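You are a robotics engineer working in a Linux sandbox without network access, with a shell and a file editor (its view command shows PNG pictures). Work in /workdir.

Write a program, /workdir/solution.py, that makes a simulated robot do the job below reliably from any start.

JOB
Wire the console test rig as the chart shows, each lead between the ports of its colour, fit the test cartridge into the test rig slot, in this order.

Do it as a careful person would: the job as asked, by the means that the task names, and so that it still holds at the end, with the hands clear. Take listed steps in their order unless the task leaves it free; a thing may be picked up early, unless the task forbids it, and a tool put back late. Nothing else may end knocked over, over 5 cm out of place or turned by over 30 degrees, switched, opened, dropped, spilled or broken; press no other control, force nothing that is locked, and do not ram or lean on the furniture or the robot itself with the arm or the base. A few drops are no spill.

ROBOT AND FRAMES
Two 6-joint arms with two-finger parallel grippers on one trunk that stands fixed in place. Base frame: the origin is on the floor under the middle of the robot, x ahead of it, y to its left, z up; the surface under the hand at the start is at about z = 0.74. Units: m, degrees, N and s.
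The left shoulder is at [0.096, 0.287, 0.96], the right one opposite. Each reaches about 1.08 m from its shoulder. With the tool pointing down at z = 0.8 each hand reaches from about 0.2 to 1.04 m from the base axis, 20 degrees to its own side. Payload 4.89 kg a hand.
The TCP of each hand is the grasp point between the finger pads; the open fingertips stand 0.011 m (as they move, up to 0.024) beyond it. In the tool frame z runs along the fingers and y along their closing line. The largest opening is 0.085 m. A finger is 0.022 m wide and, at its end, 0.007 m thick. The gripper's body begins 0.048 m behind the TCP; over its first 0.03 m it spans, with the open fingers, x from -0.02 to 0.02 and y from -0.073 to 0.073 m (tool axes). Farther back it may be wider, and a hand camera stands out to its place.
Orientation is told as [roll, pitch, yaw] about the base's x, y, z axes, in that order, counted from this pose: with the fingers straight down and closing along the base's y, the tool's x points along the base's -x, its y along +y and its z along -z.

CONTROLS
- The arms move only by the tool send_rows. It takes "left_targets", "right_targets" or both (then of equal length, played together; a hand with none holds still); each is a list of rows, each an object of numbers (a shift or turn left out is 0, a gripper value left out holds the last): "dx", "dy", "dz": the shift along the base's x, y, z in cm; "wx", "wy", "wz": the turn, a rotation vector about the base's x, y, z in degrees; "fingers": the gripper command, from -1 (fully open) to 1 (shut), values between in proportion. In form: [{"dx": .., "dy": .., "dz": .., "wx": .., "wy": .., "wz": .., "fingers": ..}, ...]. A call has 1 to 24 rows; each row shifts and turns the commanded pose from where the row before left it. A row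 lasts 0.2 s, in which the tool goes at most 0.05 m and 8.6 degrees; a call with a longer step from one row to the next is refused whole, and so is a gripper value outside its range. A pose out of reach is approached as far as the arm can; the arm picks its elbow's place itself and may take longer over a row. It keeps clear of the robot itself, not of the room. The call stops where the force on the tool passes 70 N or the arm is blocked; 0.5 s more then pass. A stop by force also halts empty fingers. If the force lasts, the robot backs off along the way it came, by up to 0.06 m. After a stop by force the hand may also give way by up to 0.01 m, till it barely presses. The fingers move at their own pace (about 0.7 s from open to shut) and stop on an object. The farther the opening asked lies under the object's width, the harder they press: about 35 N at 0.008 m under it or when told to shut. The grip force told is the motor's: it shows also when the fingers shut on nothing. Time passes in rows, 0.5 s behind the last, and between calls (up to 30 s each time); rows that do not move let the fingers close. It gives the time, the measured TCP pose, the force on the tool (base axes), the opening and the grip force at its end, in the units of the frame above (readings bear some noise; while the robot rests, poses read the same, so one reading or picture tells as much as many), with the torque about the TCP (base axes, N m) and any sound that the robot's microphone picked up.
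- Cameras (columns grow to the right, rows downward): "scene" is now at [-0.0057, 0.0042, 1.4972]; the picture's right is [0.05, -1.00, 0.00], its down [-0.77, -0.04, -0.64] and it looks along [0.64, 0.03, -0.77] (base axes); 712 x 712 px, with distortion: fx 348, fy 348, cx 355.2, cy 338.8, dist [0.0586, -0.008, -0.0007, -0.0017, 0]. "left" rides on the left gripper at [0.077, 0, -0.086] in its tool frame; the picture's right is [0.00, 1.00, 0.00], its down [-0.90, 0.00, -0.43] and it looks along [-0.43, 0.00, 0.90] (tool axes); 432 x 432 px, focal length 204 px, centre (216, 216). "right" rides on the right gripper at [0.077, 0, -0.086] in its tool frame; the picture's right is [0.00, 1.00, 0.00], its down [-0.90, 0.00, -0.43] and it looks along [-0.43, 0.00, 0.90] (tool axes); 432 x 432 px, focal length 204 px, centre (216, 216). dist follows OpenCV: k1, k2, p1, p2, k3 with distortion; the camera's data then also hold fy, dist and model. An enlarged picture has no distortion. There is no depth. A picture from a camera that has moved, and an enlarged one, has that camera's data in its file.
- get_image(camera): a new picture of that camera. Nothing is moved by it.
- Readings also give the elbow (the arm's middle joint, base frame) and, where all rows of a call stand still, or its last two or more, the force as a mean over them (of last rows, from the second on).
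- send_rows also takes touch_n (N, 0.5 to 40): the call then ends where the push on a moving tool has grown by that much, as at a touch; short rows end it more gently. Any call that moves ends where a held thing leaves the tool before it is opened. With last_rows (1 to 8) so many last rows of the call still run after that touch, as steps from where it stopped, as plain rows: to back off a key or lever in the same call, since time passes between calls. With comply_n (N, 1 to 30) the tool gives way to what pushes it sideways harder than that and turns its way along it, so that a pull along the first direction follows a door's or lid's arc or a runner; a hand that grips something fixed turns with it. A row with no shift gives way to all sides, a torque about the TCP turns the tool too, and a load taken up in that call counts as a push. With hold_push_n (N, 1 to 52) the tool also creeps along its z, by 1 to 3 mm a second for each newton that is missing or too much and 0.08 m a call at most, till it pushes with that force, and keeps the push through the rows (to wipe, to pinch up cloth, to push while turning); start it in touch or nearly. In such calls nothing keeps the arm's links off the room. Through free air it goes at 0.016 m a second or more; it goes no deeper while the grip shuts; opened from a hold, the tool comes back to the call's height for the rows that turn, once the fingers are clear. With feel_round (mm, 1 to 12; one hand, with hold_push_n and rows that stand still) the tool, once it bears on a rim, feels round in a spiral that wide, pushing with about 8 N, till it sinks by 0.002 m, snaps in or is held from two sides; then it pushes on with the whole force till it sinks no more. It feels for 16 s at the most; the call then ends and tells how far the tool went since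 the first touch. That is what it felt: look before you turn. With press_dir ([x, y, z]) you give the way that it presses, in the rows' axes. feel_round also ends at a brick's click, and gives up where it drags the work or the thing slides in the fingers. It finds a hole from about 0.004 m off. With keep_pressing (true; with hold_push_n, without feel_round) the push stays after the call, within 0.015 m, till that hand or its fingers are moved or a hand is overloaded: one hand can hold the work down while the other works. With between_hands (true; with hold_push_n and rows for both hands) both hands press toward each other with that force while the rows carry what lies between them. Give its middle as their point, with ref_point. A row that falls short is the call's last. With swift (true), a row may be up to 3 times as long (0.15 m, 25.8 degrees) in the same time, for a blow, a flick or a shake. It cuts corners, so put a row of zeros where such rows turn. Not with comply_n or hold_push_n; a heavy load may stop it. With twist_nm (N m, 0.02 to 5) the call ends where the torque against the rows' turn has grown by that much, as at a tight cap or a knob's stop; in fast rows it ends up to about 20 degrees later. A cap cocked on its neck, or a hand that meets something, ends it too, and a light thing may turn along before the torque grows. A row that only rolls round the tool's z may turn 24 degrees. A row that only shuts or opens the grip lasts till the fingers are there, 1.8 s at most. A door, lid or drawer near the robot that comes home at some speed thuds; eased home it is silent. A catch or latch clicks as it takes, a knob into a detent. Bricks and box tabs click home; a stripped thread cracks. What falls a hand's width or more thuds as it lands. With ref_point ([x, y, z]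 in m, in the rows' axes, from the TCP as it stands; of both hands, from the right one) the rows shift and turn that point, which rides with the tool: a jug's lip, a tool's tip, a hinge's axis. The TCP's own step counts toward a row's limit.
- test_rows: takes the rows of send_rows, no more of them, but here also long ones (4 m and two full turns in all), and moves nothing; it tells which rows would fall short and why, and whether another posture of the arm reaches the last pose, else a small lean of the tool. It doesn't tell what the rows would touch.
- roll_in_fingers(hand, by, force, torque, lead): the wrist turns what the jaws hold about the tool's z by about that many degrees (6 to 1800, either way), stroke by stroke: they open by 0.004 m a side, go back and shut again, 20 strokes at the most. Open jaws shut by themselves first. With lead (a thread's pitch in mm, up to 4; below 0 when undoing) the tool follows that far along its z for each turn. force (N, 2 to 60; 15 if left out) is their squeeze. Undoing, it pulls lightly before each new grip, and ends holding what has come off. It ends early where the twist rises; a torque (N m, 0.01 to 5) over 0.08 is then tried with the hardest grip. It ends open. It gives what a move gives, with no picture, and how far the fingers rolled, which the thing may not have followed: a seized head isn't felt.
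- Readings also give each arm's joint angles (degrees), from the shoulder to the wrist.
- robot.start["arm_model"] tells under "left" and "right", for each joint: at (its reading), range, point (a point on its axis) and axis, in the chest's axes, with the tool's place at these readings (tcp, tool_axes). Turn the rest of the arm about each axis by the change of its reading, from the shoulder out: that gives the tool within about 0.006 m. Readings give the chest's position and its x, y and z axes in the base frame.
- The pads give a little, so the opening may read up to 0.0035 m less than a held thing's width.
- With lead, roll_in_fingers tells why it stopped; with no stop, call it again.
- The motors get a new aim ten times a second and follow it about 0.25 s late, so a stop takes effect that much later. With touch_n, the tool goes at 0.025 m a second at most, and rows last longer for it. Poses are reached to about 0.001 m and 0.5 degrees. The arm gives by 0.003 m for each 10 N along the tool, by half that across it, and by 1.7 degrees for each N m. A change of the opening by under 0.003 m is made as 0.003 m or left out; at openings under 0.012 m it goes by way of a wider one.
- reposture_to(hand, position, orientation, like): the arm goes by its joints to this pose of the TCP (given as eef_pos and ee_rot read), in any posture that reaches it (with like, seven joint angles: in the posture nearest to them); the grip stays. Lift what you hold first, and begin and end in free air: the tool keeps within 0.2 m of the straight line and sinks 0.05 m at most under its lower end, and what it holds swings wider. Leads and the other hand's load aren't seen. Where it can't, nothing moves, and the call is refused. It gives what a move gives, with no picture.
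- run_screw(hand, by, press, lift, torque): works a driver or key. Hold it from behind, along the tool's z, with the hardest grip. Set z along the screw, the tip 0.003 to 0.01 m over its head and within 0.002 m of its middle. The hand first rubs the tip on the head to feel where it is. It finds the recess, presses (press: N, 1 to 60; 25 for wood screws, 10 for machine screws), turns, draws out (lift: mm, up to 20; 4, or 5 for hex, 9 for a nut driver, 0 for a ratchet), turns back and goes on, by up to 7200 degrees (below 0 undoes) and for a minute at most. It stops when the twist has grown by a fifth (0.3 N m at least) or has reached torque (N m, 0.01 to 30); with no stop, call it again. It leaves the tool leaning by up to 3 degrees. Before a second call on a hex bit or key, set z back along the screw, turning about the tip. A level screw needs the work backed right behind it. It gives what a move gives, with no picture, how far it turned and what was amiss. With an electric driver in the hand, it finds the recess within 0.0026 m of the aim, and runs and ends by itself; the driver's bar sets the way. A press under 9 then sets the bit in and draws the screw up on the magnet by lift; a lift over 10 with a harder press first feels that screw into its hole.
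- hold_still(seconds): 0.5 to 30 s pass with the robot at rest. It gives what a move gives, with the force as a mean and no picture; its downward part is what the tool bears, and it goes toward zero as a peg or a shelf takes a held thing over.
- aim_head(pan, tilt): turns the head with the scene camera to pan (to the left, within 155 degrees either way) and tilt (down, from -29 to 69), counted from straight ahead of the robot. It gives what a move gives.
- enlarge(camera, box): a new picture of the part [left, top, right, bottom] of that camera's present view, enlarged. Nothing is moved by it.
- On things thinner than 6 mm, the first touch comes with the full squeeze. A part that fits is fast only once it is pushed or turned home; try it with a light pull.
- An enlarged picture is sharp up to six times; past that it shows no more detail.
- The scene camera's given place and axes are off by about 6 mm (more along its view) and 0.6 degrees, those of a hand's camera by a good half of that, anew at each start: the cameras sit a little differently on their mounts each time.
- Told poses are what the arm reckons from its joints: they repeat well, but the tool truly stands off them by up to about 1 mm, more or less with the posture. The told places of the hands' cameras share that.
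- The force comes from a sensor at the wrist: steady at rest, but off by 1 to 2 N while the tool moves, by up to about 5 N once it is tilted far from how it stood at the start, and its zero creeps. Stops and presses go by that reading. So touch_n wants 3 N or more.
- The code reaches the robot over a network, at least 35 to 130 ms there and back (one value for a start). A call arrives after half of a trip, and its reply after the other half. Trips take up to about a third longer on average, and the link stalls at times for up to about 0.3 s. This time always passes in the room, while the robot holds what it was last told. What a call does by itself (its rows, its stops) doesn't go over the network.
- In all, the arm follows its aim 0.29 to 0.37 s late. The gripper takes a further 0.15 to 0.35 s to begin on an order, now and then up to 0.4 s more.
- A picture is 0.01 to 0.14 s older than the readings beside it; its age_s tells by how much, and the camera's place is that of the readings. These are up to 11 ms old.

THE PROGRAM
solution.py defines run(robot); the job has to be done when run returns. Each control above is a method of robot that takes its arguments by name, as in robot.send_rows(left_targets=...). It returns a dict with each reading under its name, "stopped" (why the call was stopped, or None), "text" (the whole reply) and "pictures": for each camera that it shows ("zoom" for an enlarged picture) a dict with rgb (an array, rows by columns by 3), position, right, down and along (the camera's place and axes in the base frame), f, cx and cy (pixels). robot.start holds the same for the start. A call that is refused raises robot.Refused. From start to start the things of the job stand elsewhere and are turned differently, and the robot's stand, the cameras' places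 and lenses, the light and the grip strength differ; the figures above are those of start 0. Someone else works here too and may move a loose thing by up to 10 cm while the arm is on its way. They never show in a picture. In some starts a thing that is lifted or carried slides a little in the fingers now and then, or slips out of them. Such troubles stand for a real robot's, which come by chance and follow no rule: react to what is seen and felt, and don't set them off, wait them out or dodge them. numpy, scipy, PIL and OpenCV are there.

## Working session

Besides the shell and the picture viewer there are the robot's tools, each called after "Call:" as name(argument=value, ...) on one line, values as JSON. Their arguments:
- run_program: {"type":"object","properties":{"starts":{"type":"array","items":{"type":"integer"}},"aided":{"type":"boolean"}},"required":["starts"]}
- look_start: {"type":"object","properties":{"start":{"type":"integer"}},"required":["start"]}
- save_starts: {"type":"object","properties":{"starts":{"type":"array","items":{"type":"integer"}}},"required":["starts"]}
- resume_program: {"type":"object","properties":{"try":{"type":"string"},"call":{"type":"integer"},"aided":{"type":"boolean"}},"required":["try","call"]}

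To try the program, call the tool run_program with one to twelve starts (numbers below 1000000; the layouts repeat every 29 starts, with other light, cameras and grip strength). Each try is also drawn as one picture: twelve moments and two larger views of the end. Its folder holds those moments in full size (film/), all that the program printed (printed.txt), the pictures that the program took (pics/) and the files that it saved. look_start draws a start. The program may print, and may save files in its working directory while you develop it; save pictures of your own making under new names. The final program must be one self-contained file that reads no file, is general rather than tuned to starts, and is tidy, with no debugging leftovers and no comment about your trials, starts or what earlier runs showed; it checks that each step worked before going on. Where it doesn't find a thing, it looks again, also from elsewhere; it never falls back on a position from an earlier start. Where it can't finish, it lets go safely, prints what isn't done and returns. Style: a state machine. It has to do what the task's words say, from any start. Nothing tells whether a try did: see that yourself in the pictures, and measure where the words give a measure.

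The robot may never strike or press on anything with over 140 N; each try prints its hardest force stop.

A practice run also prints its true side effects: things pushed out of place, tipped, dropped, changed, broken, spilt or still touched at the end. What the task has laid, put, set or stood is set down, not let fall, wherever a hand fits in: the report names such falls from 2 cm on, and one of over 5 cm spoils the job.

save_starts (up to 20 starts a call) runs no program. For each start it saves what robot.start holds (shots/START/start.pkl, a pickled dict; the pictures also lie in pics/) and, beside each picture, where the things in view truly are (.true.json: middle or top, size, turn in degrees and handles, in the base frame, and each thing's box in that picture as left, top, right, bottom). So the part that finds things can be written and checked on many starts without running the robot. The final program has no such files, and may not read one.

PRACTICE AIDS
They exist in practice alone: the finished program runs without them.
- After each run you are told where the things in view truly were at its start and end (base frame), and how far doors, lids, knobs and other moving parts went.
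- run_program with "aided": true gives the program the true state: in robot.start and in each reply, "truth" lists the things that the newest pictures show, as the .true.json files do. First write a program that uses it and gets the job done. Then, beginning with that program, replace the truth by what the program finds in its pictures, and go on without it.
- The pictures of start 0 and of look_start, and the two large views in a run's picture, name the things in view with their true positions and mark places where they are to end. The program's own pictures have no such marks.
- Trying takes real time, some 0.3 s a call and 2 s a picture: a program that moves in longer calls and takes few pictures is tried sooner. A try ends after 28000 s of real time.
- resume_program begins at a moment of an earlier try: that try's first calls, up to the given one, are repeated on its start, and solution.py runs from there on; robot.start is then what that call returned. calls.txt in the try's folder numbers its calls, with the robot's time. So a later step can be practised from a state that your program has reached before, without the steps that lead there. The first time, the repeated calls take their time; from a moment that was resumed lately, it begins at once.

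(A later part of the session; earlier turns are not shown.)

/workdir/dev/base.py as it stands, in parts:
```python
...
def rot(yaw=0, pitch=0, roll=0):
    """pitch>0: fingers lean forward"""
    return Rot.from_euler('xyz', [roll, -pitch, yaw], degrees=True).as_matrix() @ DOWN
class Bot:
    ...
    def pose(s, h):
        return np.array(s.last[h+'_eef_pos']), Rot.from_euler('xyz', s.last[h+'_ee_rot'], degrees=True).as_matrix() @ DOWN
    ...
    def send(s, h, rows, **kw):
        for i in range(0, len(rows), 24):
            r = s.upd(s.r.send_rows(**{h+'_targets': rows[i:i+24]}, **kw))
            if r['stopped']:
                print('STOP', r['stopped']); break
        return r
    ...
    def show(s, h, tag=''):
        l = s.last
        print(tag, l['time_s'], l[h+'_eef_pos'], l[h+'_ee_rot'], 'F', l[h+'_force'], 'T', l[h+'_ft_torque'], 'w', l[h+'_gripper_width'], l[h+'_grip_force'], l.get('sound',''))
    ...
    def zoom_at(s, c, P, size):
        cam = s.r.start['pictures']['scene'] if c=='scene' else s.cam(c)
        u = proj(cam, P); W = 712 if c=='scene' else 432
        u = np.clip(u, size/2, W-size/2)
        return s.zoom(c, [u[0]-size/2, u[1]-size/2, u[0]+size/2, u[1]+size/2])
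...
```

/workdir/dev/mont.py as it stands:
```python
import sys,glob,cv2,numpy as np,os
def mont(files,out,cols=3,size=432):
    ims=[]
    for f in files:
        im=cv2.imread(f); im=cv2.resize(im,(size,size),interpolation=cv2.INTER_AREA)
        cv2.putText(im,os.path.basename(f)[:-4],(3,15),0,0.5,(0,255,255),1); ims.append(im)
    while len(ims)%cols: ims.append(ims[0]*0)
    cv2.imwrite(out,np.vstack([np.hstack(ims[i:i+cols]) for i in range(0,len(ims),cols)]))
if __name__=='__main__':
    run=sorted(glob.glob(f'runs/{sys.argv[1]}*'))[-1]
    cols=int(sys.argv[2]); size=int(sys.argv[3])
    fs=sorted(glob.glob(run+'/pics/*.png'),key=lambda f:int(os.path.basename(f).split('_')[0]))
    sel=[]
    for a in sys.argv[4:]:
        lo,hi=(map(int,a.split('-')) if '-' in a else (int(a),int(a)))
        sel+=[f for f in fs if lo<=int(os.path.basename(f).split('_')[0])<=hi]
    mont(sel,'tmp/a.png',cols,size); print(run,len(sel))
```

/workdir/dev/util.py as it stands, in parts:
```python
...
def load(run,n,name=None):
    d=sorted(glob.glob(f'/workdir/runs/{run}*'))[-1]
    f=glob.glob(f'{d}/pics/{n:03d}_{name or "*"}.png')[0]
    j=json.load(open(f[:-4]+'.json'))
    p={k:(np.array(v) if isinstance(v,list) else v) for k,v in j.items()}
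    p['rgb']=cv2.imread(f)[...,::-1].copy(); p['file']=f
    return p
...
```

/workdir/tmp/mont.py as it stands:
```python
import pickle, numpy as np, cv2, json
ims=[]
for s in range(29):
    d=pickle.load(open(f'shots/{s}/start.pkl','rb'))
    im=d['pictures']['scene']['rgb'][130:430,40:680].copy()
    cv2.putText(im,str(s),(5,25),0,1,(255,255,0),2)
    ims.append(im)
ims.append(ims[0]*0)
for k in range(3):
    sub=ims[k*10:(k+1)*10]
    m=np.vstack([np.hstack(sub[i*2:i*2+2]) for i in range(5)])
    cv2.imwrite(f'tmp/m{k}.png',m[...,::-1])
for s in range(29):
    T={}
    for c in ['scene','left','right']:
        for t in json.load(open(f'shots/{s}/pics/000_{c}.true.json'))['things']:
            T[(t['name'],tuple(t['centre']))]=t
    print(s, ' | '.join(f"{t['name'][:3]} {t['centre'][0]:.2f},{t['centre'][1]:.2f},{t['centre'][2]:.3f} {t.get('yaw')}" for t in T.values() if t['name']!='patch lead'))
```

```bash
cd /workdir; python3 dev/mont.py 007 5 360 1-100; cat runs/007*/printed.txt | cut -c1-200 | head -32
```

```text
runs/007_start0 6
front 0.006 0 29.1 [0.7565, 0.3291, 0.8054] [0.2, -9.9, -0.7] F [-0.2, 0.1, -0.6] T [0.0, -0.05, -0.01] w 0.0125 34.5 
STOP stopped in row 6 (left hand): the force on the tool changed by as much as was asked; the commanded pose now lies on the row's line, as far along as the tool got
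  touch 31.0 [0.7615, 0.3294, 0.8056] [0.2, -9.9, -0.7] F [-1.5, 0.2, -0.5] T [-0.03, -0.02, -0.02] w 0.0125 34.9 
front 0.003 0 32.1 [0.7566, 0.3257, 0.8043] [-0.3, -10.0, -0.6] F [0.2, 0.1, -0.3] T [0.01, 0.04, 0.0] w 0.0125 35.1 
STOP stopped in row 6 (left hand): the force on the tool changed by as much as was asked; the commanded pose now lies on the row's line, as far along as the tool got
  touch 34.0 [0.7616, 0.326, 0.8048] [-0.3, -9.9, -0.6] F [-1.0, -0.2, -0.2] T [0.02, -0.03, -0.01] w 0.0125 34.9 
front 0.002 0 35.0 [0.7567, 0.325, 0.8057] [0.2, -9.9, -0.7] F [-0.1, 0.4, -0.4] T [-0.04, 0.0, -0.02] w 0.0125 35.0 
STOP stopped in row 7 (left hand): the force on the tool changed by as much as was asked; the commanded pose now lies on the row's line, as far along as the tool got
  touch 37.0 [0.7618, 0.3231, 0.8047] [0.0, -9.9, -0.9] F [-1.4, -3.8, -0.6] T [-0.11, 0.02, -0.12] w 0.0125 34.7 
front 0.001 0 38.2 [0.7573, 0.3261, 0.8054] [0.1, -10.4, -0.4] F [0.1, 0.0, -0.2] T [0.03, 0.02, -0.01] w 0.0125 33.8 
STOP stopped in row 5 (left hand): the force on the tool changed by as much as was asked; the commanded pose now lies on the row's line, as far along as the tool got
  touch 39.9 [0.7613, 0.3261, 0.806] [0.1, -10.3, -0.4] F [-1.3, -0.2, -0.5] T [0.06, -0.04, 0.0] w 0.0125 34.6 
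front 0 0 41.0 [0.7563, 0.3225, 0.8048] [0.0, -9.8, -0.4] F [0.0, 0.1, -0.1] T [0.01, 0.0, -0.01] w 0.0125 35.2 
STOP stopped in row 7 (left hand): the force on the tool changed by as much as was asked; the commanded pose now lies on the row's line, as far along as the tool got
  touch 43.0 [0.7632, 0.3228, 0.8049] [0.0, -9.8, -0.4] F [-1.1, 0.2, 0.1] T [-0.06, 0.05, -0.03] w 0.0125 34.5 
  push 44.6 [0.7637, 0.3225, 0.805] [0.0, -9.6, -0.4] F [-4.8, 0.2, 0.7] T [-0.04, 0.12, -0.03] w 0.0125 35.0 
[] time_s: 44.6|left_eef_pos: [0.7637, 0.3225, 0.805]|left_ee_r
  push 46.0 [0.765, 0.3227, 0.805] [0.0, -9.6, -0.5] F [-6.8, -0.1, 1.0] T [-0.02, 0.13, -0.01] w 0.0125 35.0 
[] time_s: 46.0|left_eef_pos: [0.765, 0.3227, 0.805]|left_ee_ro
  push 47.4 [0.7663, 0.3226, 0.8051] [0.0, -9.4, -0.5] F [-11.2, -0.1, 1.8] T [0.02, 0.17, -0.02] w 0.0125 35.2 
[] time_s: 47.4|left_eef_pos: [0.7663, 0.3226, 0.8051]|left_ee_
  push 48.8 [0.767, 0.3226, 0.8049] [0.0, -9.2, -0.5] F [-14.5, 0.2, 2.6] T [-0.01, 0.22, -0.01] w 0.0125 34.9 
[] time_s: 48.8|left_eef_pos: [0.767, 0.3226, 0.8049]|left_ee_r
  push 50.2 [0.7706, 0.3224, 0.8049] [0.0, -9.5, -0.5] F [-7.8, -0.1, 1.3] T [-0.04, 0.13, -0.03] w 0.0125 34.7 
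[] time_s: 50.2|left_eef_pos: [0.7706, 0.3224, 0.8049]|left_ee_
time_s: 50.2
left_eef_pos: [0.7706, 0.3224, 0.8049]
left_ee_rot: [0.0, -9.5, -0.5]
left_force: [-7.8, -0.1, 1.3]
left_mean force: [-8.89, -0.28, 1.58]
left_ft_torque: [-0.04, 0.13, -0.03]
left_gripper_width: 0.0125
```

View /workdir/tmp/a.png

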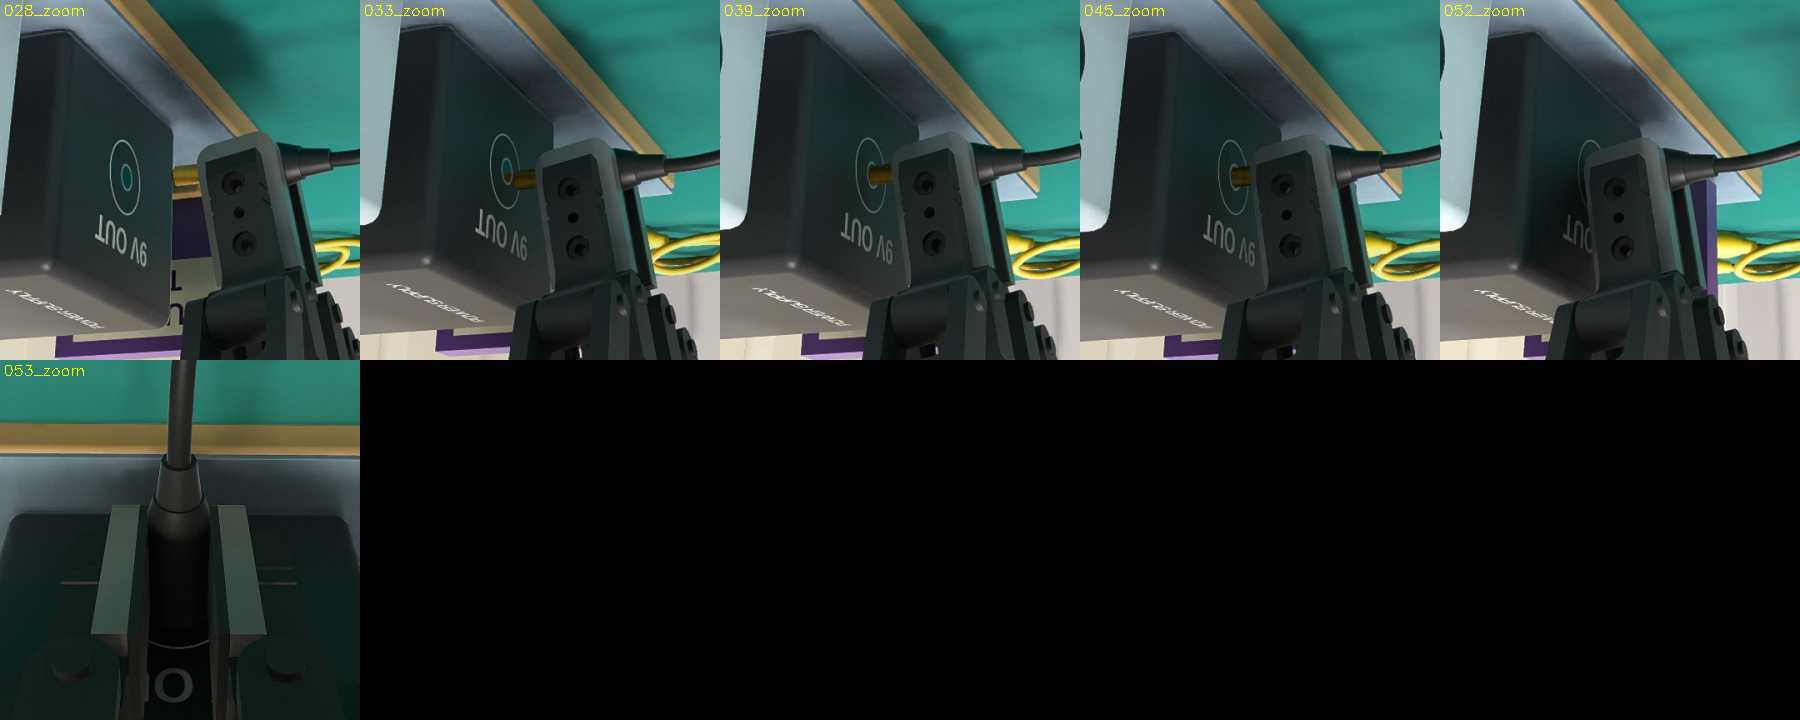

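```bash
cd /workdir
cat > dev/base2.py <<'E'
class Arm:
    def __init__(s, b, h):
        s.b=b; s.h=h; s.p,s.R=b.pose(h)
    def go(s, *way, speed=0.2, fingers=None, **kw):
        rows=[]; p0,R0=s.p,s.R; start=p0
        for p,R in way:
            d=np.array(p)-p0; w=Rot.from_matrix(R@R0.T).as_rotvec(degrees=True)
            n=int(max(1,np.ceil(np.linalg.norm(d)/(speed*0.2)),np.ceil(np.linalg.norm(w)/8)))
            row=dict(zip(['dx','dy','dz','wx','wy','wz'],map(float,np.r_[d*100,w]/n)))
            if fingers is not None: row['fingers']=fingers
            rows+=[row]*n; p0,R0=np.array(p),R
        r=s.b.send(s.h,rows,**kw)
        if r['stopped']:
            m,_=s.b.pose(s.h); d=p0-start; s.p=start+d*np.clip((m-start)@d/(d@d),0,1); s.R=R0
        else: s.p,s.R=p0,R0
        if 'heard' in r['text']: print('   ',r['text'][r['text'].index('heard'):][:60])
        return r
    def at(s,G,yaw,pitch=10):
        R=rot(yaw,pitch); return np.array(G)-R@[0,0,0.0195+0.0001*(pitch-10)],R
E
cat > dev/e4.py <<'E'
PY=dict(black=(.2066,.2985),yellow=(-.0267,.1466),white=(.1016,-.0717),red=(-.1168,.0564),blue=(-.1707,-.2839))
def W(x,y,z): return np.array([0.7828,0.0247,0])+Rot.from_euler('z',-0.6,degrees=True).apply([x,y,z])
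def run(robot):
    b=Bot(robot); A=dict(left=Arm(b,'left'),right=Arm(b,'right'))
    A['right'].go(([0.5,-0.5,1.1],rot())); A['left'].go(([0.5,0.55,1.1],rot()))
    def plugs(): return [t for t in b.truth if 'plug' in t['name']]
    def pick(a,t,pitch,pin):
        yaw=(t['yaw']+90+180)%360-180; d=np.array([np.cos(np.radians(yaw)),np.sin(np.radians(yaw)),0])
        G=np.array(t['centre'])+d*((0.036+pin)/2-pin-0.016); G[2]=0.746
        a.go(a.at(G+[0,0,0.1],yaw,pitch),a.at(G+[0,0,0.03],yaw,pitch),fingers=0.45); a.go(a.at(G,yaw,pitch),speed=0.06)
        b.send(a.h,[dict(fingers=1)]); b.show(a.h,'grip'); return G,yaw
    def insert(a,y,pitch,pin):
        a.go(a.at(W(-0.06,y,0.82),-0.6,pitch),a.at(W(-0.016-pin-0.005,y,0.784),-0.6,pitch),speed=0.1); b.show(a.h,'front')
        b.zoom_at(a.h,W(-0.03,y,0.784),90)
        a.go(a.at(W(-0.004,y,0.784),-0.6,pitch),speed=0.012,touch_n=26); b.show(a.h,'pushed'); 
        a.go(a.at(W(-0.024,y,0.784),-0.6,pitch),speed=0.004,touch_n=3) if False else None
        b.send(a.h,[dict(fingers=0.45)]); b.show(a.h,'open')
        a.go(a.at(W(-0.03,y,0.80),-0.6,pitch),a.at(W(-0.08,y,0.95),-0.6,pitch))
    for col,h,near,pitch,pin in (('white','right',(0.659,-0.417),10,.009),('red','left',(0.748,0.58),10,.009),('yellow','left',(0.824,0.539),10,.009),('black','left',(0.749,0.512),10,.010),('blue','right',(0.84,-0.502),15,.014)):
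        a=A[h]; s=1 if h=='left' else -1
        b.zoom_at('scene',[0.7,0.4*s,0.74],240)
        t=min(plugs(),key=lambda t:np.hypot(*(np.array(t['centre'][:2])-near))); print(col,t)
        G,yaw=pick(a,t,pitch,pin)
        y1,y2=PY[col]
        a.go(a.at(G+[0,0,0.38],yaw,pitch),speed=0.15)
        b.zoom_at('scene',G+[-0.05,0,0.2],240)
        a.go(a.at(W(-0.08,y1+s*0.23,1.126),0,pitch),speed=0.15)
        b.zoom_at('scene',W(-0.13,y1+s*0.23,0.9),240); print([ (t['centre'],t['yaw'],t['tilt']) for t in plugs()])
        a.go(a.at(W(-0.08,y1+s*0.19,1.03),0,pitch),a.at(W(-0.08,y1+s*0.1,0.92),0,pitch),a.at(W(-0.08,y1,0.85),0,pitch),speed=0.1)
        insert(a,y1,pitch,pin)
        a.go(([0.5,0.55*s,1.1],rot()))
        b.zoom_at('scene',W(-0.1,y1+s*0.12,0.74),160)
        c=[t for t in plugs() if t['centre'][2]<0.765 or t['centre'][0]<0.75]
        print([(t['centre'],t['yaw'],t['tilt']) for t in c])
        t=min(c,key=lambda t:np.linalg.norm(t['centre']-W(-0.12,y1+s*0.2,0.746)))
        G,yaw=pick(a,t,pitch,pin)
        a.go(a.at(G+[0,0,0.08],yaw,pitch),speed=0.15)
        insert(a,y2,pitch,pin)
        a.go(([0.5,0.55*s,1.1],rot()))
    b.zoom_at('scene',W(-0.1,0,0.74),260)
    for t in b.truth: print(t)
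E
cat dev/base.py dev/base2.py dev/e4.py > solution.py
```

```text
(no output)
```

Call:
run_program(starts=[0], aided=true)

```text
start 0: the program ran to its end; ended at 260 s after 133 calls; force stops 0; side effects: none; picture: runs/008_start0/film.png
truly, at the start (base frame, m): patch lead middle [0.655, 0.533, 0.743]; power plug middle [0.749, 0.554, 0.746], turned -90.0 degrees; power plug middle [0.749, 0.512, 0.746], turned -90.0 degrees; patch lead middle [0.656, 0.601, 0.743]; phono plug middle [0.748, 0.622, 0.746], turned -90.0 degrees; phono plug middle [0.748, 0.58, 0.746], turned -90.0 degrees; patch lead middle [0.795, 0.581, 0.746]; phono plug middle [0.848, 0.573, 0.746], turned -125.0 degrees; phono plug middle [0.824, 0.539, 0.746], turned -125.0 degrees; patch lead middle [0.583, -0.475, 0.743]; phono plug middle [0.659, -0.417, 0.746], turned -65.0 degrees; phono plug middle [0.677, -0.455, 0.746], turned -65.0 degrees; patch lead middle [0.756, -0.552, 0.743]; monitor plug middle [0.84, -0.502, 0.746], turned -72.0 degrees; monitor plug middle [0.854, -0.542, 0.746], turned -72.0 degrees; test cartridge middle [0.818, 0.417, 0.785], turned -1.0 degrees
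truly, at the end (base frame, m): patch lead middle [0.677, 0.288, 0.757]; power plug middle [0.774, 0.323, 0.783], turned -90.0 degrees; power plug middle [0.759, 0.228, 0.759], turned -96.0 degrees; patch lead middle [0.685, 0.021, 0.754]; phono plug middle [0.771, 0.081, 0.784], turned -91.0 degrees; phono plug middle [0.757, -0.081, 0.759], turned -127.0 degrees; patch lead middle [0.691, 0.109, 0.759]; phono plug middle [0.755, 0.161, 0.753], turned -83.0 degrees; phono plug middle [0.701, 0.053, 0.751], turned -148.0 degrees; patch lead middle [0.691, 0.04, 0.762]; phono plug middle [0.771, 0.125, 0.783], turned -88.0 degrees; phono plug middle [0.769, -0.047, 0.784], turned -91.0 degrees; patch lead middle [0.681, -0.201, 0.763]; monitor plug middle [0.771, -0.146, 0.784], turned -91.0 degrees; monitor plug middle [0.769, -0.259, 0.784], turned -91.0 degrees; test cartridge middle [0.818, 0.417, 0.785], turned -1.0 degrees
2, 0.14, -0.04] w 0.0232 0.1 
{'name': 'patch lead', 'centre': [0.677, 0.288, 0.757], 'corners': [[0.622, 0.277, 0.742], [0.738, 0.232, 0.757], [0.752, 0.323, 0.782], [0.627, 0.314, 0.753]], 'top_z': 0.782}
{'name': 'power plug', 'centre': [0.774, 0.323, 0.783], 'size': [0.012, 0.012, 0.046], 'yaw': -90.0, 'tilt': 92, 'foot_top_z': [0.776, 0.791]}
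{'name': 'power plug', 'centre': [0.759, 0.228, 0.759], 'size': [0.012, 0.012, 0.046], 'yaw': -96.0, 'tilt': 95, 'foot_top_z': [0.749, 0.769]}
{'name': 'patch lead', 'centre': [0.685, 0.021, 0.754], 'corners': [[0.645, 0.004, 0.742], [0.74, -0.068, 0.757], [0.749, 0.081, 0.783], [0.646, 0.053, 0.745]], 'top_z': 0.783}
{'name': 'phono plug', 'centre': [0.771, 0.081, 0.784], 'size': [0.012, 0.012, 0.045], 'yaw': -91.0, 'tilt': 91, 'foot_top_z': [0.776, 0.791]}
{'name': 'phono plug', 'centre': [0.757, -0.081, 0.759], 'size': [0.012, 0.012, 0.045], 'yaw': -127.0, 'tilt': 95, 'foot_top_z': [0.75, 0.768]}
{'name': 'patch lead', 'centre': [0.691, 0.109, 0.759], 'corners': [[0.671, 0.084, 0.756], [0.701, 0.071, 0.771], [0.734, 0.158, 0.75], [0.682, 0.149, 0.742]], 'top_z': 0.774}
{'name': 'phono plug', 'centre': [0.755, 0.161, 0.753], 'size': [0.012, 0.012, 0.045], 'yaw': -83.0, 'tilt': 99, 'foot_top_z': [0.742, 0.764]}
{'name': 'phono plug', 'centre': [0.701, 0.053, 0.751], 'size': [0.012, 0.012, 0.045], 'yaw': -148.0, 'tilt': 65, 'foot_top_z': [0.736, 0.767]}
{'name': 'patch lead', 'centre': [0.691, 0.04, 0.762], 'corners': [[0.656, 0.066, 0.743], [0.652, 0.013, 0.748], [0.748, -0.046, 0.783], [0.749, 0.124, 0.782]], 'top_z': 0.784}
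{'name': 'phono plug', 'centre': [0.771, 0.125, 0.783], 'size': [0.012, 0.012, 0.045], 'yaw': -88.0, 'tilt': 92, 'foot_top_z': [0.775, 0.791]}
{'name': 'phono plug', 'centre': [0.769, -0.047, 0.784], 'size': [0.012, 0.012, 0.045], 'yaw': -91.0, 'tilt': 91, 'foot_top_z': [0.776, 0.791]}
{'name': 'patch lead', 'centre': [0.681, -0.201, 0.763], 'corners': [[0.638, -0.176, 0.744], [0.638, -0.224, 0.747], [0.745, -0.259, 0.784], [0.747, -0.146, 0.783]], 'top_z': 0.784}
{'name': 'monitor plug', 'centre': [0.771, -0.146, 0.784], 'size': [0.012, 0.012, 0.05], 'yaw': -91.0, 'tilt': 91, 'foot_top_z': [0.777, 0.791]}
{'name': 'monitor plug', 'centre': [0.769, -0.259, 0.784], 'size': [0.012, 0.012, 0.05], 'yaw': -91.0, 'tilt': 90, 'foot_top_z': [0.776, 0.791]}
{'name': 'test cartridge', 'centre': [0.818, 0.417, 0.785], 'size': [0.07, 0.012, 0.062], 'yaw': -1.0, 'tilt': 0, 'foot_top_z': [0.754, 0.816]}
```

```bash
cd /workdir; python3 dev/mont.py 008 6 320 1-300; cat runs/008*/printed.txt | cut -c1-230 | grep -v "^STOP\|^open\|^front" | head -60
```

```text
runs/008_start0 31
white {'name': 'phono plug', 'centre': [0.659, -0.417, 0.746], 'size': [0.012, 0.012, 0.045], 'yaw': -65.0, 'tilt': 90, 'foot_top_z': [0.74, 0.752]}
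grip 10.4 [0.6537, -0.4194, 0.7658] [-0.1, -10.1, 25.1] F [1.3, 0.3, -0.1] T [-0.03, 0.14, 0.03] w 0.0125 34.3 
[([0.749, 0.554, 0.746], -90.0, 90), ([0.749, 0.512, 0.746], -90.0, 90), ([0.748, 0.622, 0.746], -90.0, 90), ([0.748, 0.58, 0.746], -90.0, 90), ([0.848, 0.573, 0.746], -125.0, 90), ([0.824, 0.539, 0.746], -125.0, 90), ([0.704, -0.
    heard: snap
stopped in row 11 (right hand): the force on the
pushed 27.2 [0.7653, 0.1267, 0.8033] [-0.2, -9.4, -0.5] F [-1.9, 0.7, -0.1] T [-0.09, 0.15, -0.02] w 0.0125 34.4 
[([0.749, 0.554, 0.746], -90.0, 90), ([0.749, 0.512, 0.746], -90.0, 90), ([0.748, 0.622, 0.746], -90.0, 90), ([0.748, 0.58, 0.746], -90.0, 90), ([0.848, 0.573, 0.746], -125.0, 90), ([0.824, 0.539, 0.746], -125.0, 90), ([0.643, -0.
grip 42.3 [0.642, -0.0246, 0.7661] [-0.1, -10.1, -72.0] F [0.3, 1.1, 1.3] T [-0.15, 0.02, -0.01] w 0.012 34.9 
    heard: snap
stopped in row 11 (right hand): the force on the
pushed 50.0 [0.7637, -0.0462, 0.8033] [-0.2, -9.2, -0.9] F [-0.2, 0.5, 0.1] T [-0.04, 0.18, 0.0] w 0.012 34.7 
red {'name': 'phono plug', 'centre': [0.748, 0.58, 0.746], 'size': [0.012, 0.012, 0.045], 'yaw': -90.0, 'tilt': 90, 'foot_top_z': [0.74, 0.752]}
grip 63.0 [0.7429, 0.5803, 0.7685] [0.2, -10.3, -0.1] F [-1.3, 1.1, 8.2] T [0.0, 0.02, -0.01] w 0.0125 34.7 
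[([0.749, 0.554, 0.746], -90.0, 90), ([0.749, 0.512, 0.746], -90.0, 90), ([0.614, 0.091, 0.848], 80.0, 9), ([0.707, 0.138, 1.121], -90.0, 90), ([0.848, 0.573, 0.746], -125.0, 90), ([0.824, 0.539, 0.746], -125.0, 90), ([0.771, 0.12
pushed 79.9 [0.7556, -0.0924, 0.8028] [0.4, -9.5, -0.7] F [-2.3, 0.0, -0.2] T [0.02, 0.12, 0.0] w 0.0125 34.6 
[([0.749, 0.554, 0.746], -90.0, 90), ([0.749, 0.512, 0.746], -90.0, 90), ([0.654, 0.078, 0.746], -24.0, 90), ([0.756, -0.091, 0.759], -92.0, 94), ([0.848, 0.573, 0.746], -125.0, 90), ([0.824, 0.539, 0.746], -125.0, 90), ([0.84, -0
grip 94.5 [0.653, 0.0713, 0.7673] [-0.1, -10.0, 66.1] F [4.6, 0.1, 4.8] T [-0.1, -0.16, -0.03] w 0.012 34.7 
    heard: snap
stopped in row 11 (left hand): the force on the 
pushed 102.4 [0.7648, 0.0805, 0.8034] [0.3, -9.4, -0.7] F [-1.2, 0.4, 0.5] T [-0.05, 0.01, -0.02] w 0.012 35.3 
yellow {'name': 'phono plug', 'centre': [0.824, 0.539, 0.746], 'size': [0.012, 0.012, 0.045], 'yaw': -125.0, 'tilt': 90, 'foot_top_z': [0.74, 0.753]}
grip 116.0 [0.8191, 0.5411, 0.7666] [0.2, -9.7, -35.1] F [-2.0, -0.2, 6.3] T [0.02, 0.07, 0.01] w 0.0125 34.7 
[([0.749, 0.554, 0.746], -90.0, 90), ([0.749, 0.512, 0.746], -90.0, 90), ([0.771, 0.081, 0.784], -91.0, 91), ([0.756, -0.084, 0.759], -119.0, 94), ([0.666, 0.249, 0.97], 45.0, 26), ([0.707, 0.228, 1.123], -91.0, 90), ([0.771, 0.12
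pushed 132.2 [0.7567, -0.0026, 0.8029] [0.4, -9.4, -0.7] F [-2.3, 1.7, 1.0] T [0.03, -0.03, 0.04] w 0.0125 34.8 
[([0.749, 0.554, 0.746], -90.0, 90), ([0.749, 0.512, 0.746], -90.0, 90), ([0.756, -0.084, 0.759], -121.0, 94), ([0.667, 0.087, 0.75], -13.0, 75), ([0.754, 0.0, 0.753], -86.0, 100), ([0.84, -0.502, 0.746], -72.0, 90), ([0.854, -0.5
grip 146.8 [0.668, 0.0791, 0.7674] [-0.8, -10.2, 77.0] F [5.7, 0.5, 5.7] T [-0.06, -0.21, -0.06] w 0.0125 34.8 
pushed 154.1 [0.7563, 0.1697, 0.802] [0.2, -9.2, -0.6] F [-5.0, 0.4, 0.4] T [-0.01, 0.06, 0.01] w 0.012 34.8 
black {'name': 'power plug', 'centre': [0.749, 0.512, 0.746], 'size': [0.012, 0.012, 0.046], 'yaw': -90.0, 'tilt': 90, 'foot_top_z': [0.74, 0.752]}
grip 167.4 [0.7445, 0.5103, 0.7667] [0.2, -10.2, 0.0] F [-0.8, -0.6, 5.2] T [0.05, 0.05, 0.0] w 0.0125 34.5 
[([0.674, 0.509, 0.843], 67.0, 17), ([0.71, 0.46, 1.123], -90.0, 90), ([0.771, 0.081, 0.784], -91.0, 91), ([0.757, -0.081, 0.759], -127.0, 95), ([0.755, 0.161, 0.753], -83.0, 99), ([0.701, 0.053, 0.751], -148.0, 64), ([0.771, 0.12
pushed 181.9 [0.7604, 0.2305, 0.803] [-0.1, -9.5, -0.4] F [-0.4, 0.9, 1.5] T [-0.03, 0.0, 0.0] w 0.0125 34.7 
[([0.657, 0.435, 0.746], -13.0, 90), ([0.763, 0.231, 0.76], -105.0, 91), ([0.757, -0.081, 0.759], -127.0, 95), ([0.755, 0.161, 0.753], -83.0, 99), ([0.701, 0.053, 0.751], -148.0, 64), ([0.84, -0.502, 0.746], -72.0, 90), ([0.854, -
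grip 194.8 [0.6555, 0.4273, 0.7665] [0.0, -9.9, 76.8] F [-1.3, 0.0, 6.1] T [-0.1, 0.04, -0.03] w 0.0125 34.1 
    heard: snap
stopped in row 12 (left hand): the force on the 
pushed 202.9 [0.767, 0.3225, 0.8033] [-0.1, -9.2, -0.4] F [-2.7, 0.6, 1.6] T [-0.02, 0.0, -0.01] w 0.0125 34.9 
blue {'name': 'monitor plug', 'centre': [0.84, -0.502, 0.746], 'size': [0.012, 0.012, 0.05], 'yaw': -72.0, 'tilt': 90, 'foot_top_z': [0.74, 0.752]}
grip 215.4 [0.8301, -0.5035, 0.7662] [-0.3, -15.2, 18.2] F [0.7, 1.4, 3.3] T [0.0, 0.13, 0.01] w 0.0125 35.1 
[([0.774, 0.323, 0.783], -90.0, 92), ([0.759, 0.228, 0.759], -96.0, 95), ([0.771, 0.081, 0.784], -91.0, 91), ([0.757, -0.081, 0.759], -127.0, 95), ([0.755, 0.161, 0.753], -83.0, 98), ([0.701, 0.053, 0.751], -148.0, 65), ([0.771, 0
    heard: snap
stopped in row 13 (right hand): the force on the
pushed 231.8 [0.7604, -0.1455, 0.8036] [-0.1, -14.7, -0.8] F [0.8, 1.2, 1.5] T [-0.2, 0.32, -0.03] w 0.0125 35.1 
[([0.759, 0.228, 0.759], -97.0, 95), ([0.757, -0.081, 0.759], -127.0, 95), ([0.755, 0.161, 0.753], -83.0, 98), ([0.701, 0.053, 0.751], -148.0, 65), ([0.634, -0.329, 0.746], -170.0, 90)]
grip 245.3 [0.6324, -0.3172, 0.7665] [0.0, -15.1, -79.9] F [2.9, 1.7, 2.5] T [-0.2, 0.29, -0.12] w 0.0125 34.4 
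    heard: snap
stopped in row 13 (right hand): the force on the
pushed 253.6 [0.7581, -0.2581, 0.804] [-0.4, -14.1, -1.0] F [-1.8, 0.0, 0.7] T [-0.15, 0.28, -0.04] w 0.012 34.1 
{'name': 'patch lead', 'centre': [0.677, 0.288, 0.757], 'corners': [[0.622, 0.277, 0.742], [0.738, 0.232, 0.757], [0.752, 0.323, 0.782], [0.627, 0.314, 0.753]], 'top_z': 0.782}
{'name': 'power plug', 'centre': [0.774, 0.323, 0.783], 'size': [0.012, 0.012, 0.046], 'yaw': -90.0, 'tilt': 92, 'foot_top_z': [0.776, 0.791]}
{'name': 'power plug', 'centre': [0.759, 0.228, 0.759], 'size': [0.012, 0.012, 0.046], 'yaw': -96.0, 'tilt': 95, 'foot_top_z': [0.749, 0.769]}
{'name': 'patch lead', 'centre': [0.685, 0.021, 0.754], 'corners': [[0.645, 0.004, 0.742], [0.74, -0.068, 0.757], [0.749, 0.081, 0.783], [0.646, 0.053, 0.745]], 'top_z': 0.783}
{'name': 'phono plug', 'centre': [0.771, 0.081, 0.784], 'size': [0.012, 0.012, 0.045], 'yaw': -91.0, 'tilt': 91, 'foot_top_z': [0.776, 0.791]}
{'name': 'phono plug', 'centre': [0.757, -0.081, 0.759], 'size': [0.012, 0.012, 0.045], 'yaw': -127.0, 'tilt': 95, 'foot_top_z': [0.75, 0.768]}
{'name': 'patch lead', 'centre': [0.691, 0.109, 0.759], 'corners': [[0.671, 0.084, 0.756], [0.701, 0.071, 0.771], [0.734, 0.158, 0.75], [0.682, 0.149, 0.742]], 'top_z': 0.774}
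{'name': 'phono plug', 'centre': [0.755, 0.161, 0.753], 'size': [0.012, 0.012, 0.045], 'yaw': -83.0, 'tilt': 99, 'foot_top_z': [0.742, 0.764]}
{'name': 'phono plug', 'centre': [0.701, 0.053, 0.751], 'size': [0.012, 0.012, 0.045], 'yaw': -148.0, 'tilt': 65, 'foot_top_z': [0.736, 0.767]}
{'name': 'patch lead', 'centre': [0.691, 0.04, 0.762], 'corners': [[0.656, 0.066, 0.743], [0.652, 0.013, 0.748], [0.748, -0.046, 0.783], [0.749, 0.124, 0.782]], 'top_z': 0.784}
{'name': 'phono plug', 'centre': [0.771, 0.125, 0.783], 'size': [0.012, 0.012, 0.045], 'yaw': -88.0, 'tilt': 92, 'foot_top_z': [0.775, 0.791]}
{'name': 'phono plug', 'centre': [0.769, -0.047, 0.784], 'size': [0.012, 0.012, 0.045], 'yaw': -91.0, 'tilt': 91, 'foot_top_z': [0.776, 0.791]}
{'name': 'patch lead', 'centre': [0.681, -0.201, 0.763], 'corners': [[0.638, -0.176, 0.744], [0.638, -0.224, 0.747], [0.745, -0.259, 0.784], [0.747, -0.146, 0.783]], 'top_z': 0.784}
```

View /workdir/tmp/a.png

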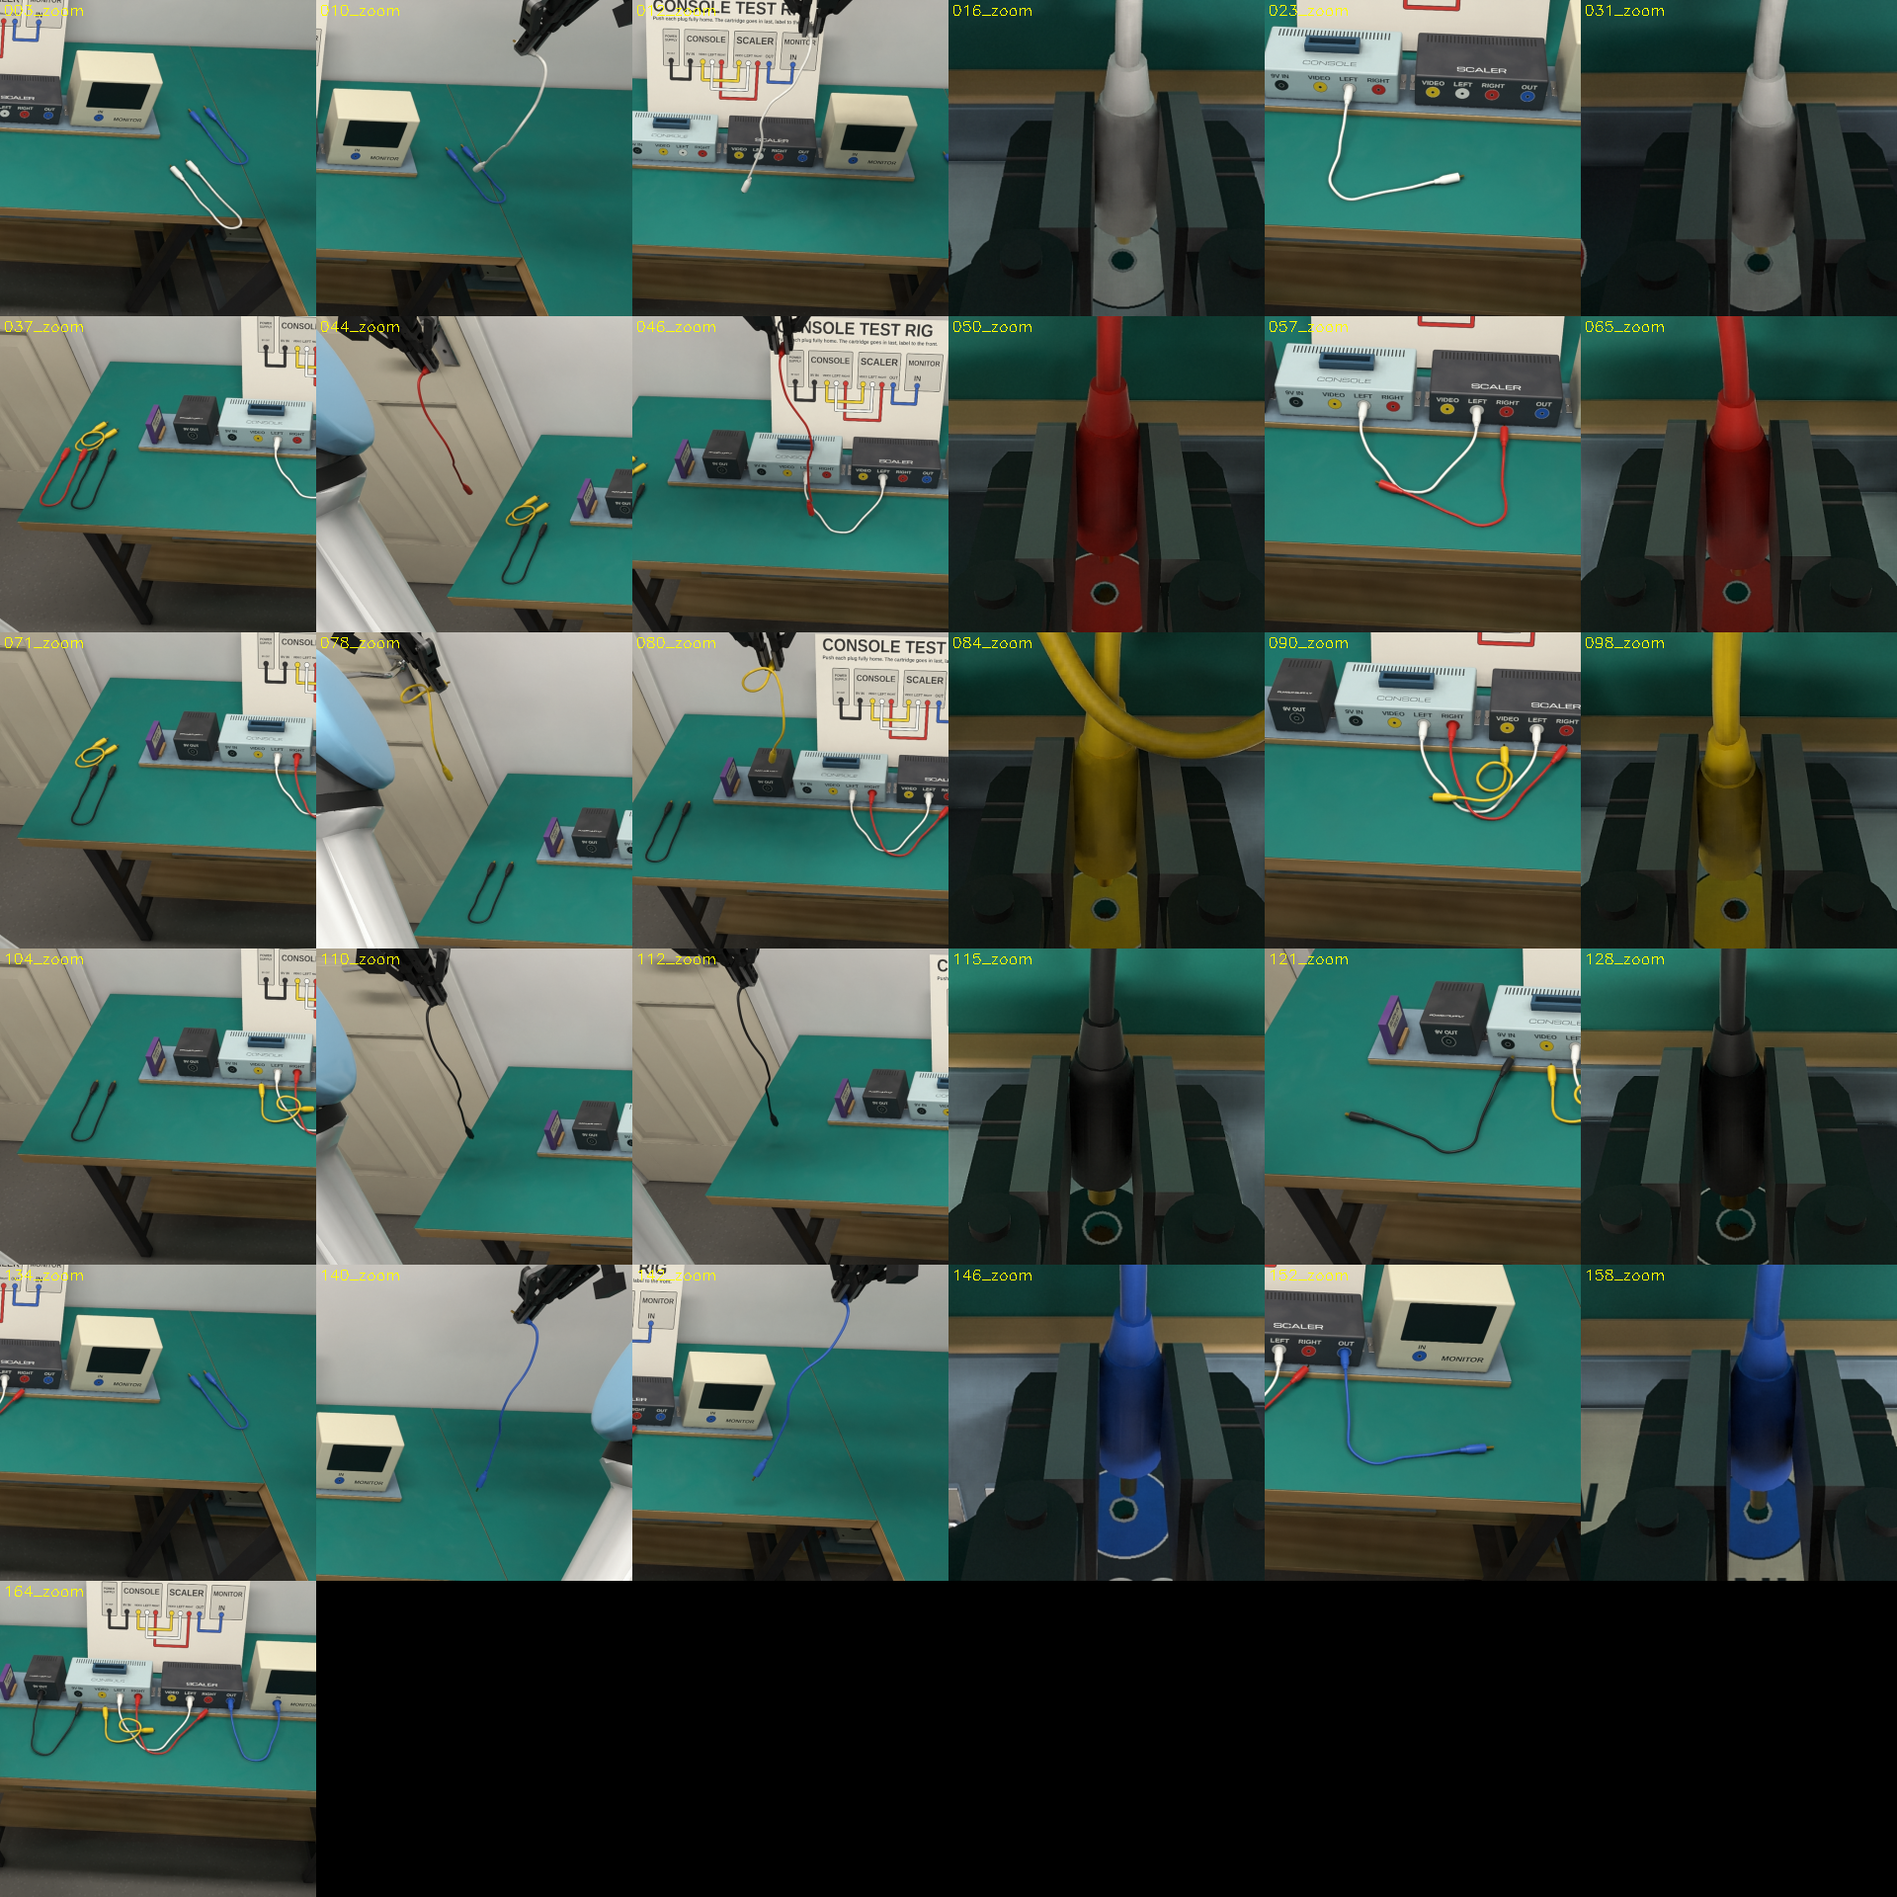

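```bash
cd /workdir
cat > dev/e5.py <<'E'
def W(x,y,z): return np.array([0.7828,0.0247,0])+Rot.from_euler('z',-0.6,degrees=True).apply([x,y,z])
def run(robot):
    b=Bot(robot); A=dict(left=Arm(b,'left'),right=Arm(b,'right')); a=A['left']; o=A['right']
    o.go(([0.5,-0.3,1.1],rot()))
    print(robot.test_rows(left_targets=[dict(dx=60,dz=-30)])['text'])
    C=np.array([0.818,0.417,0.816])
    a.go((C+[-0.04,-0.06,0.07],rot())); b.zoom_at('left',C-[0,0,0.03],144)
    a.go((C+[0,0,0.06],rot(-0.6)),fingers=0.2); b.zoom_at('left',C-[0,0,0.02],144)
    a.go((C+[0,0,0.024-0.016],rot(-0.6)),speed=0.05); b.send('left',[dict(fingers=1)]); b.show('left','grip'); b.zoom_at('left',C-[0,0,0.02],180)
    a.go((C+[0,0,0.04],rot(-0.6)),speed=0.03); b.show('left','lift')
    a.go((C+[0,0,0.12],rot(-0.6)),speed=0.1);  b.zoom_at('left',C+[0,0,0.09],180)
    S=np.array([0.8395,0.155,0.85])
    a.go((S+[0,0,0.07],rot(-90.6)),speed=0.1); b.show('left','over'); b.zoom_at('left',S,180)
    o.go(([0.68,0.05,0.92],rot(25,35))); b.zoom_at('right',S,144)
    a.go((S+[0,0,0.0],rot(-90.6)),speed=0.02,touch_n=4); b.show('left','touch');b.zoom_at('right',S,144)
    for i in range(8):
        a.go((a.p+[0,0,-0.004],a.R),speed=0.02); b.show('left','push')
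        if b.last['left_force'][2]>28: break
    b.zoom_at('right',S,144); print([t for t in b.truth if 'cartr' in t['name'] or 'slot' in t['name']])
    for i in range(7):
        a.go((a.p+[0,0,0.002],a.R),speed=0.02); b.show('left','pull')
    a.go((a.p+[0,0,-0.02],a.R),speed=0.02,touch_n=30); b.show('left','push')
    b.send('left',[dict(fingers=0.2)]); a.go((a.p+[0,0,0.1],a.R)); b.zoom_at('right',S,144)
    o.go(([0.5,-0.5,1.1],rot()))
    # yellow coil, pitched carry
    G=np.array([0.824,0.539,0.746])+0.002*np.array([-.82,.57,0]); yaw=-35
    a.go(a.at(G+[0,0,0.2],yaw),a.at(G+[0,0,0.03],yaw),fingers=0.45); a.go(a.at(G+[0,0,.0015],yaw),speed=0.06); b.send('left',[dict(fingers=1)]); b.show('left','grip')
    b.zoom_at('left',G,90)
    a.go(a.at(G+[0,0,0.08],yaw),speed=0.1); b.zoom_at('left',G+[0,0,.08],90)
    a.go(a.at(G+[0,0,0.42],0,50),speed=0.1); b.zoom_at('scene',G+[-.05,0,0.22],240)
    a.go(a.at(W(-0.1,0.4,1.16),0,50),speed=0.1); b.zoom_at('scene',W(-0.12,0.4,0.97),240);print([(t['centre'],t['tilt']) for t in b.truth if 'plug' in t['name'] and t['centre'][2]>.76])
    b.zoom_at('left',W(-0.1,0.4,1.16),90)
    b.send('left',[dict(fingers=0.2)]); print(b.last['text'][-100:]); robot.hold_still(seconds=1);  b.zoom_at('scene',W(-0.12,0.4,0.75),160)
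E
cat dev/base.py dev/base2.py dev/e5.py > solution.py
```

```text
(no output)
```

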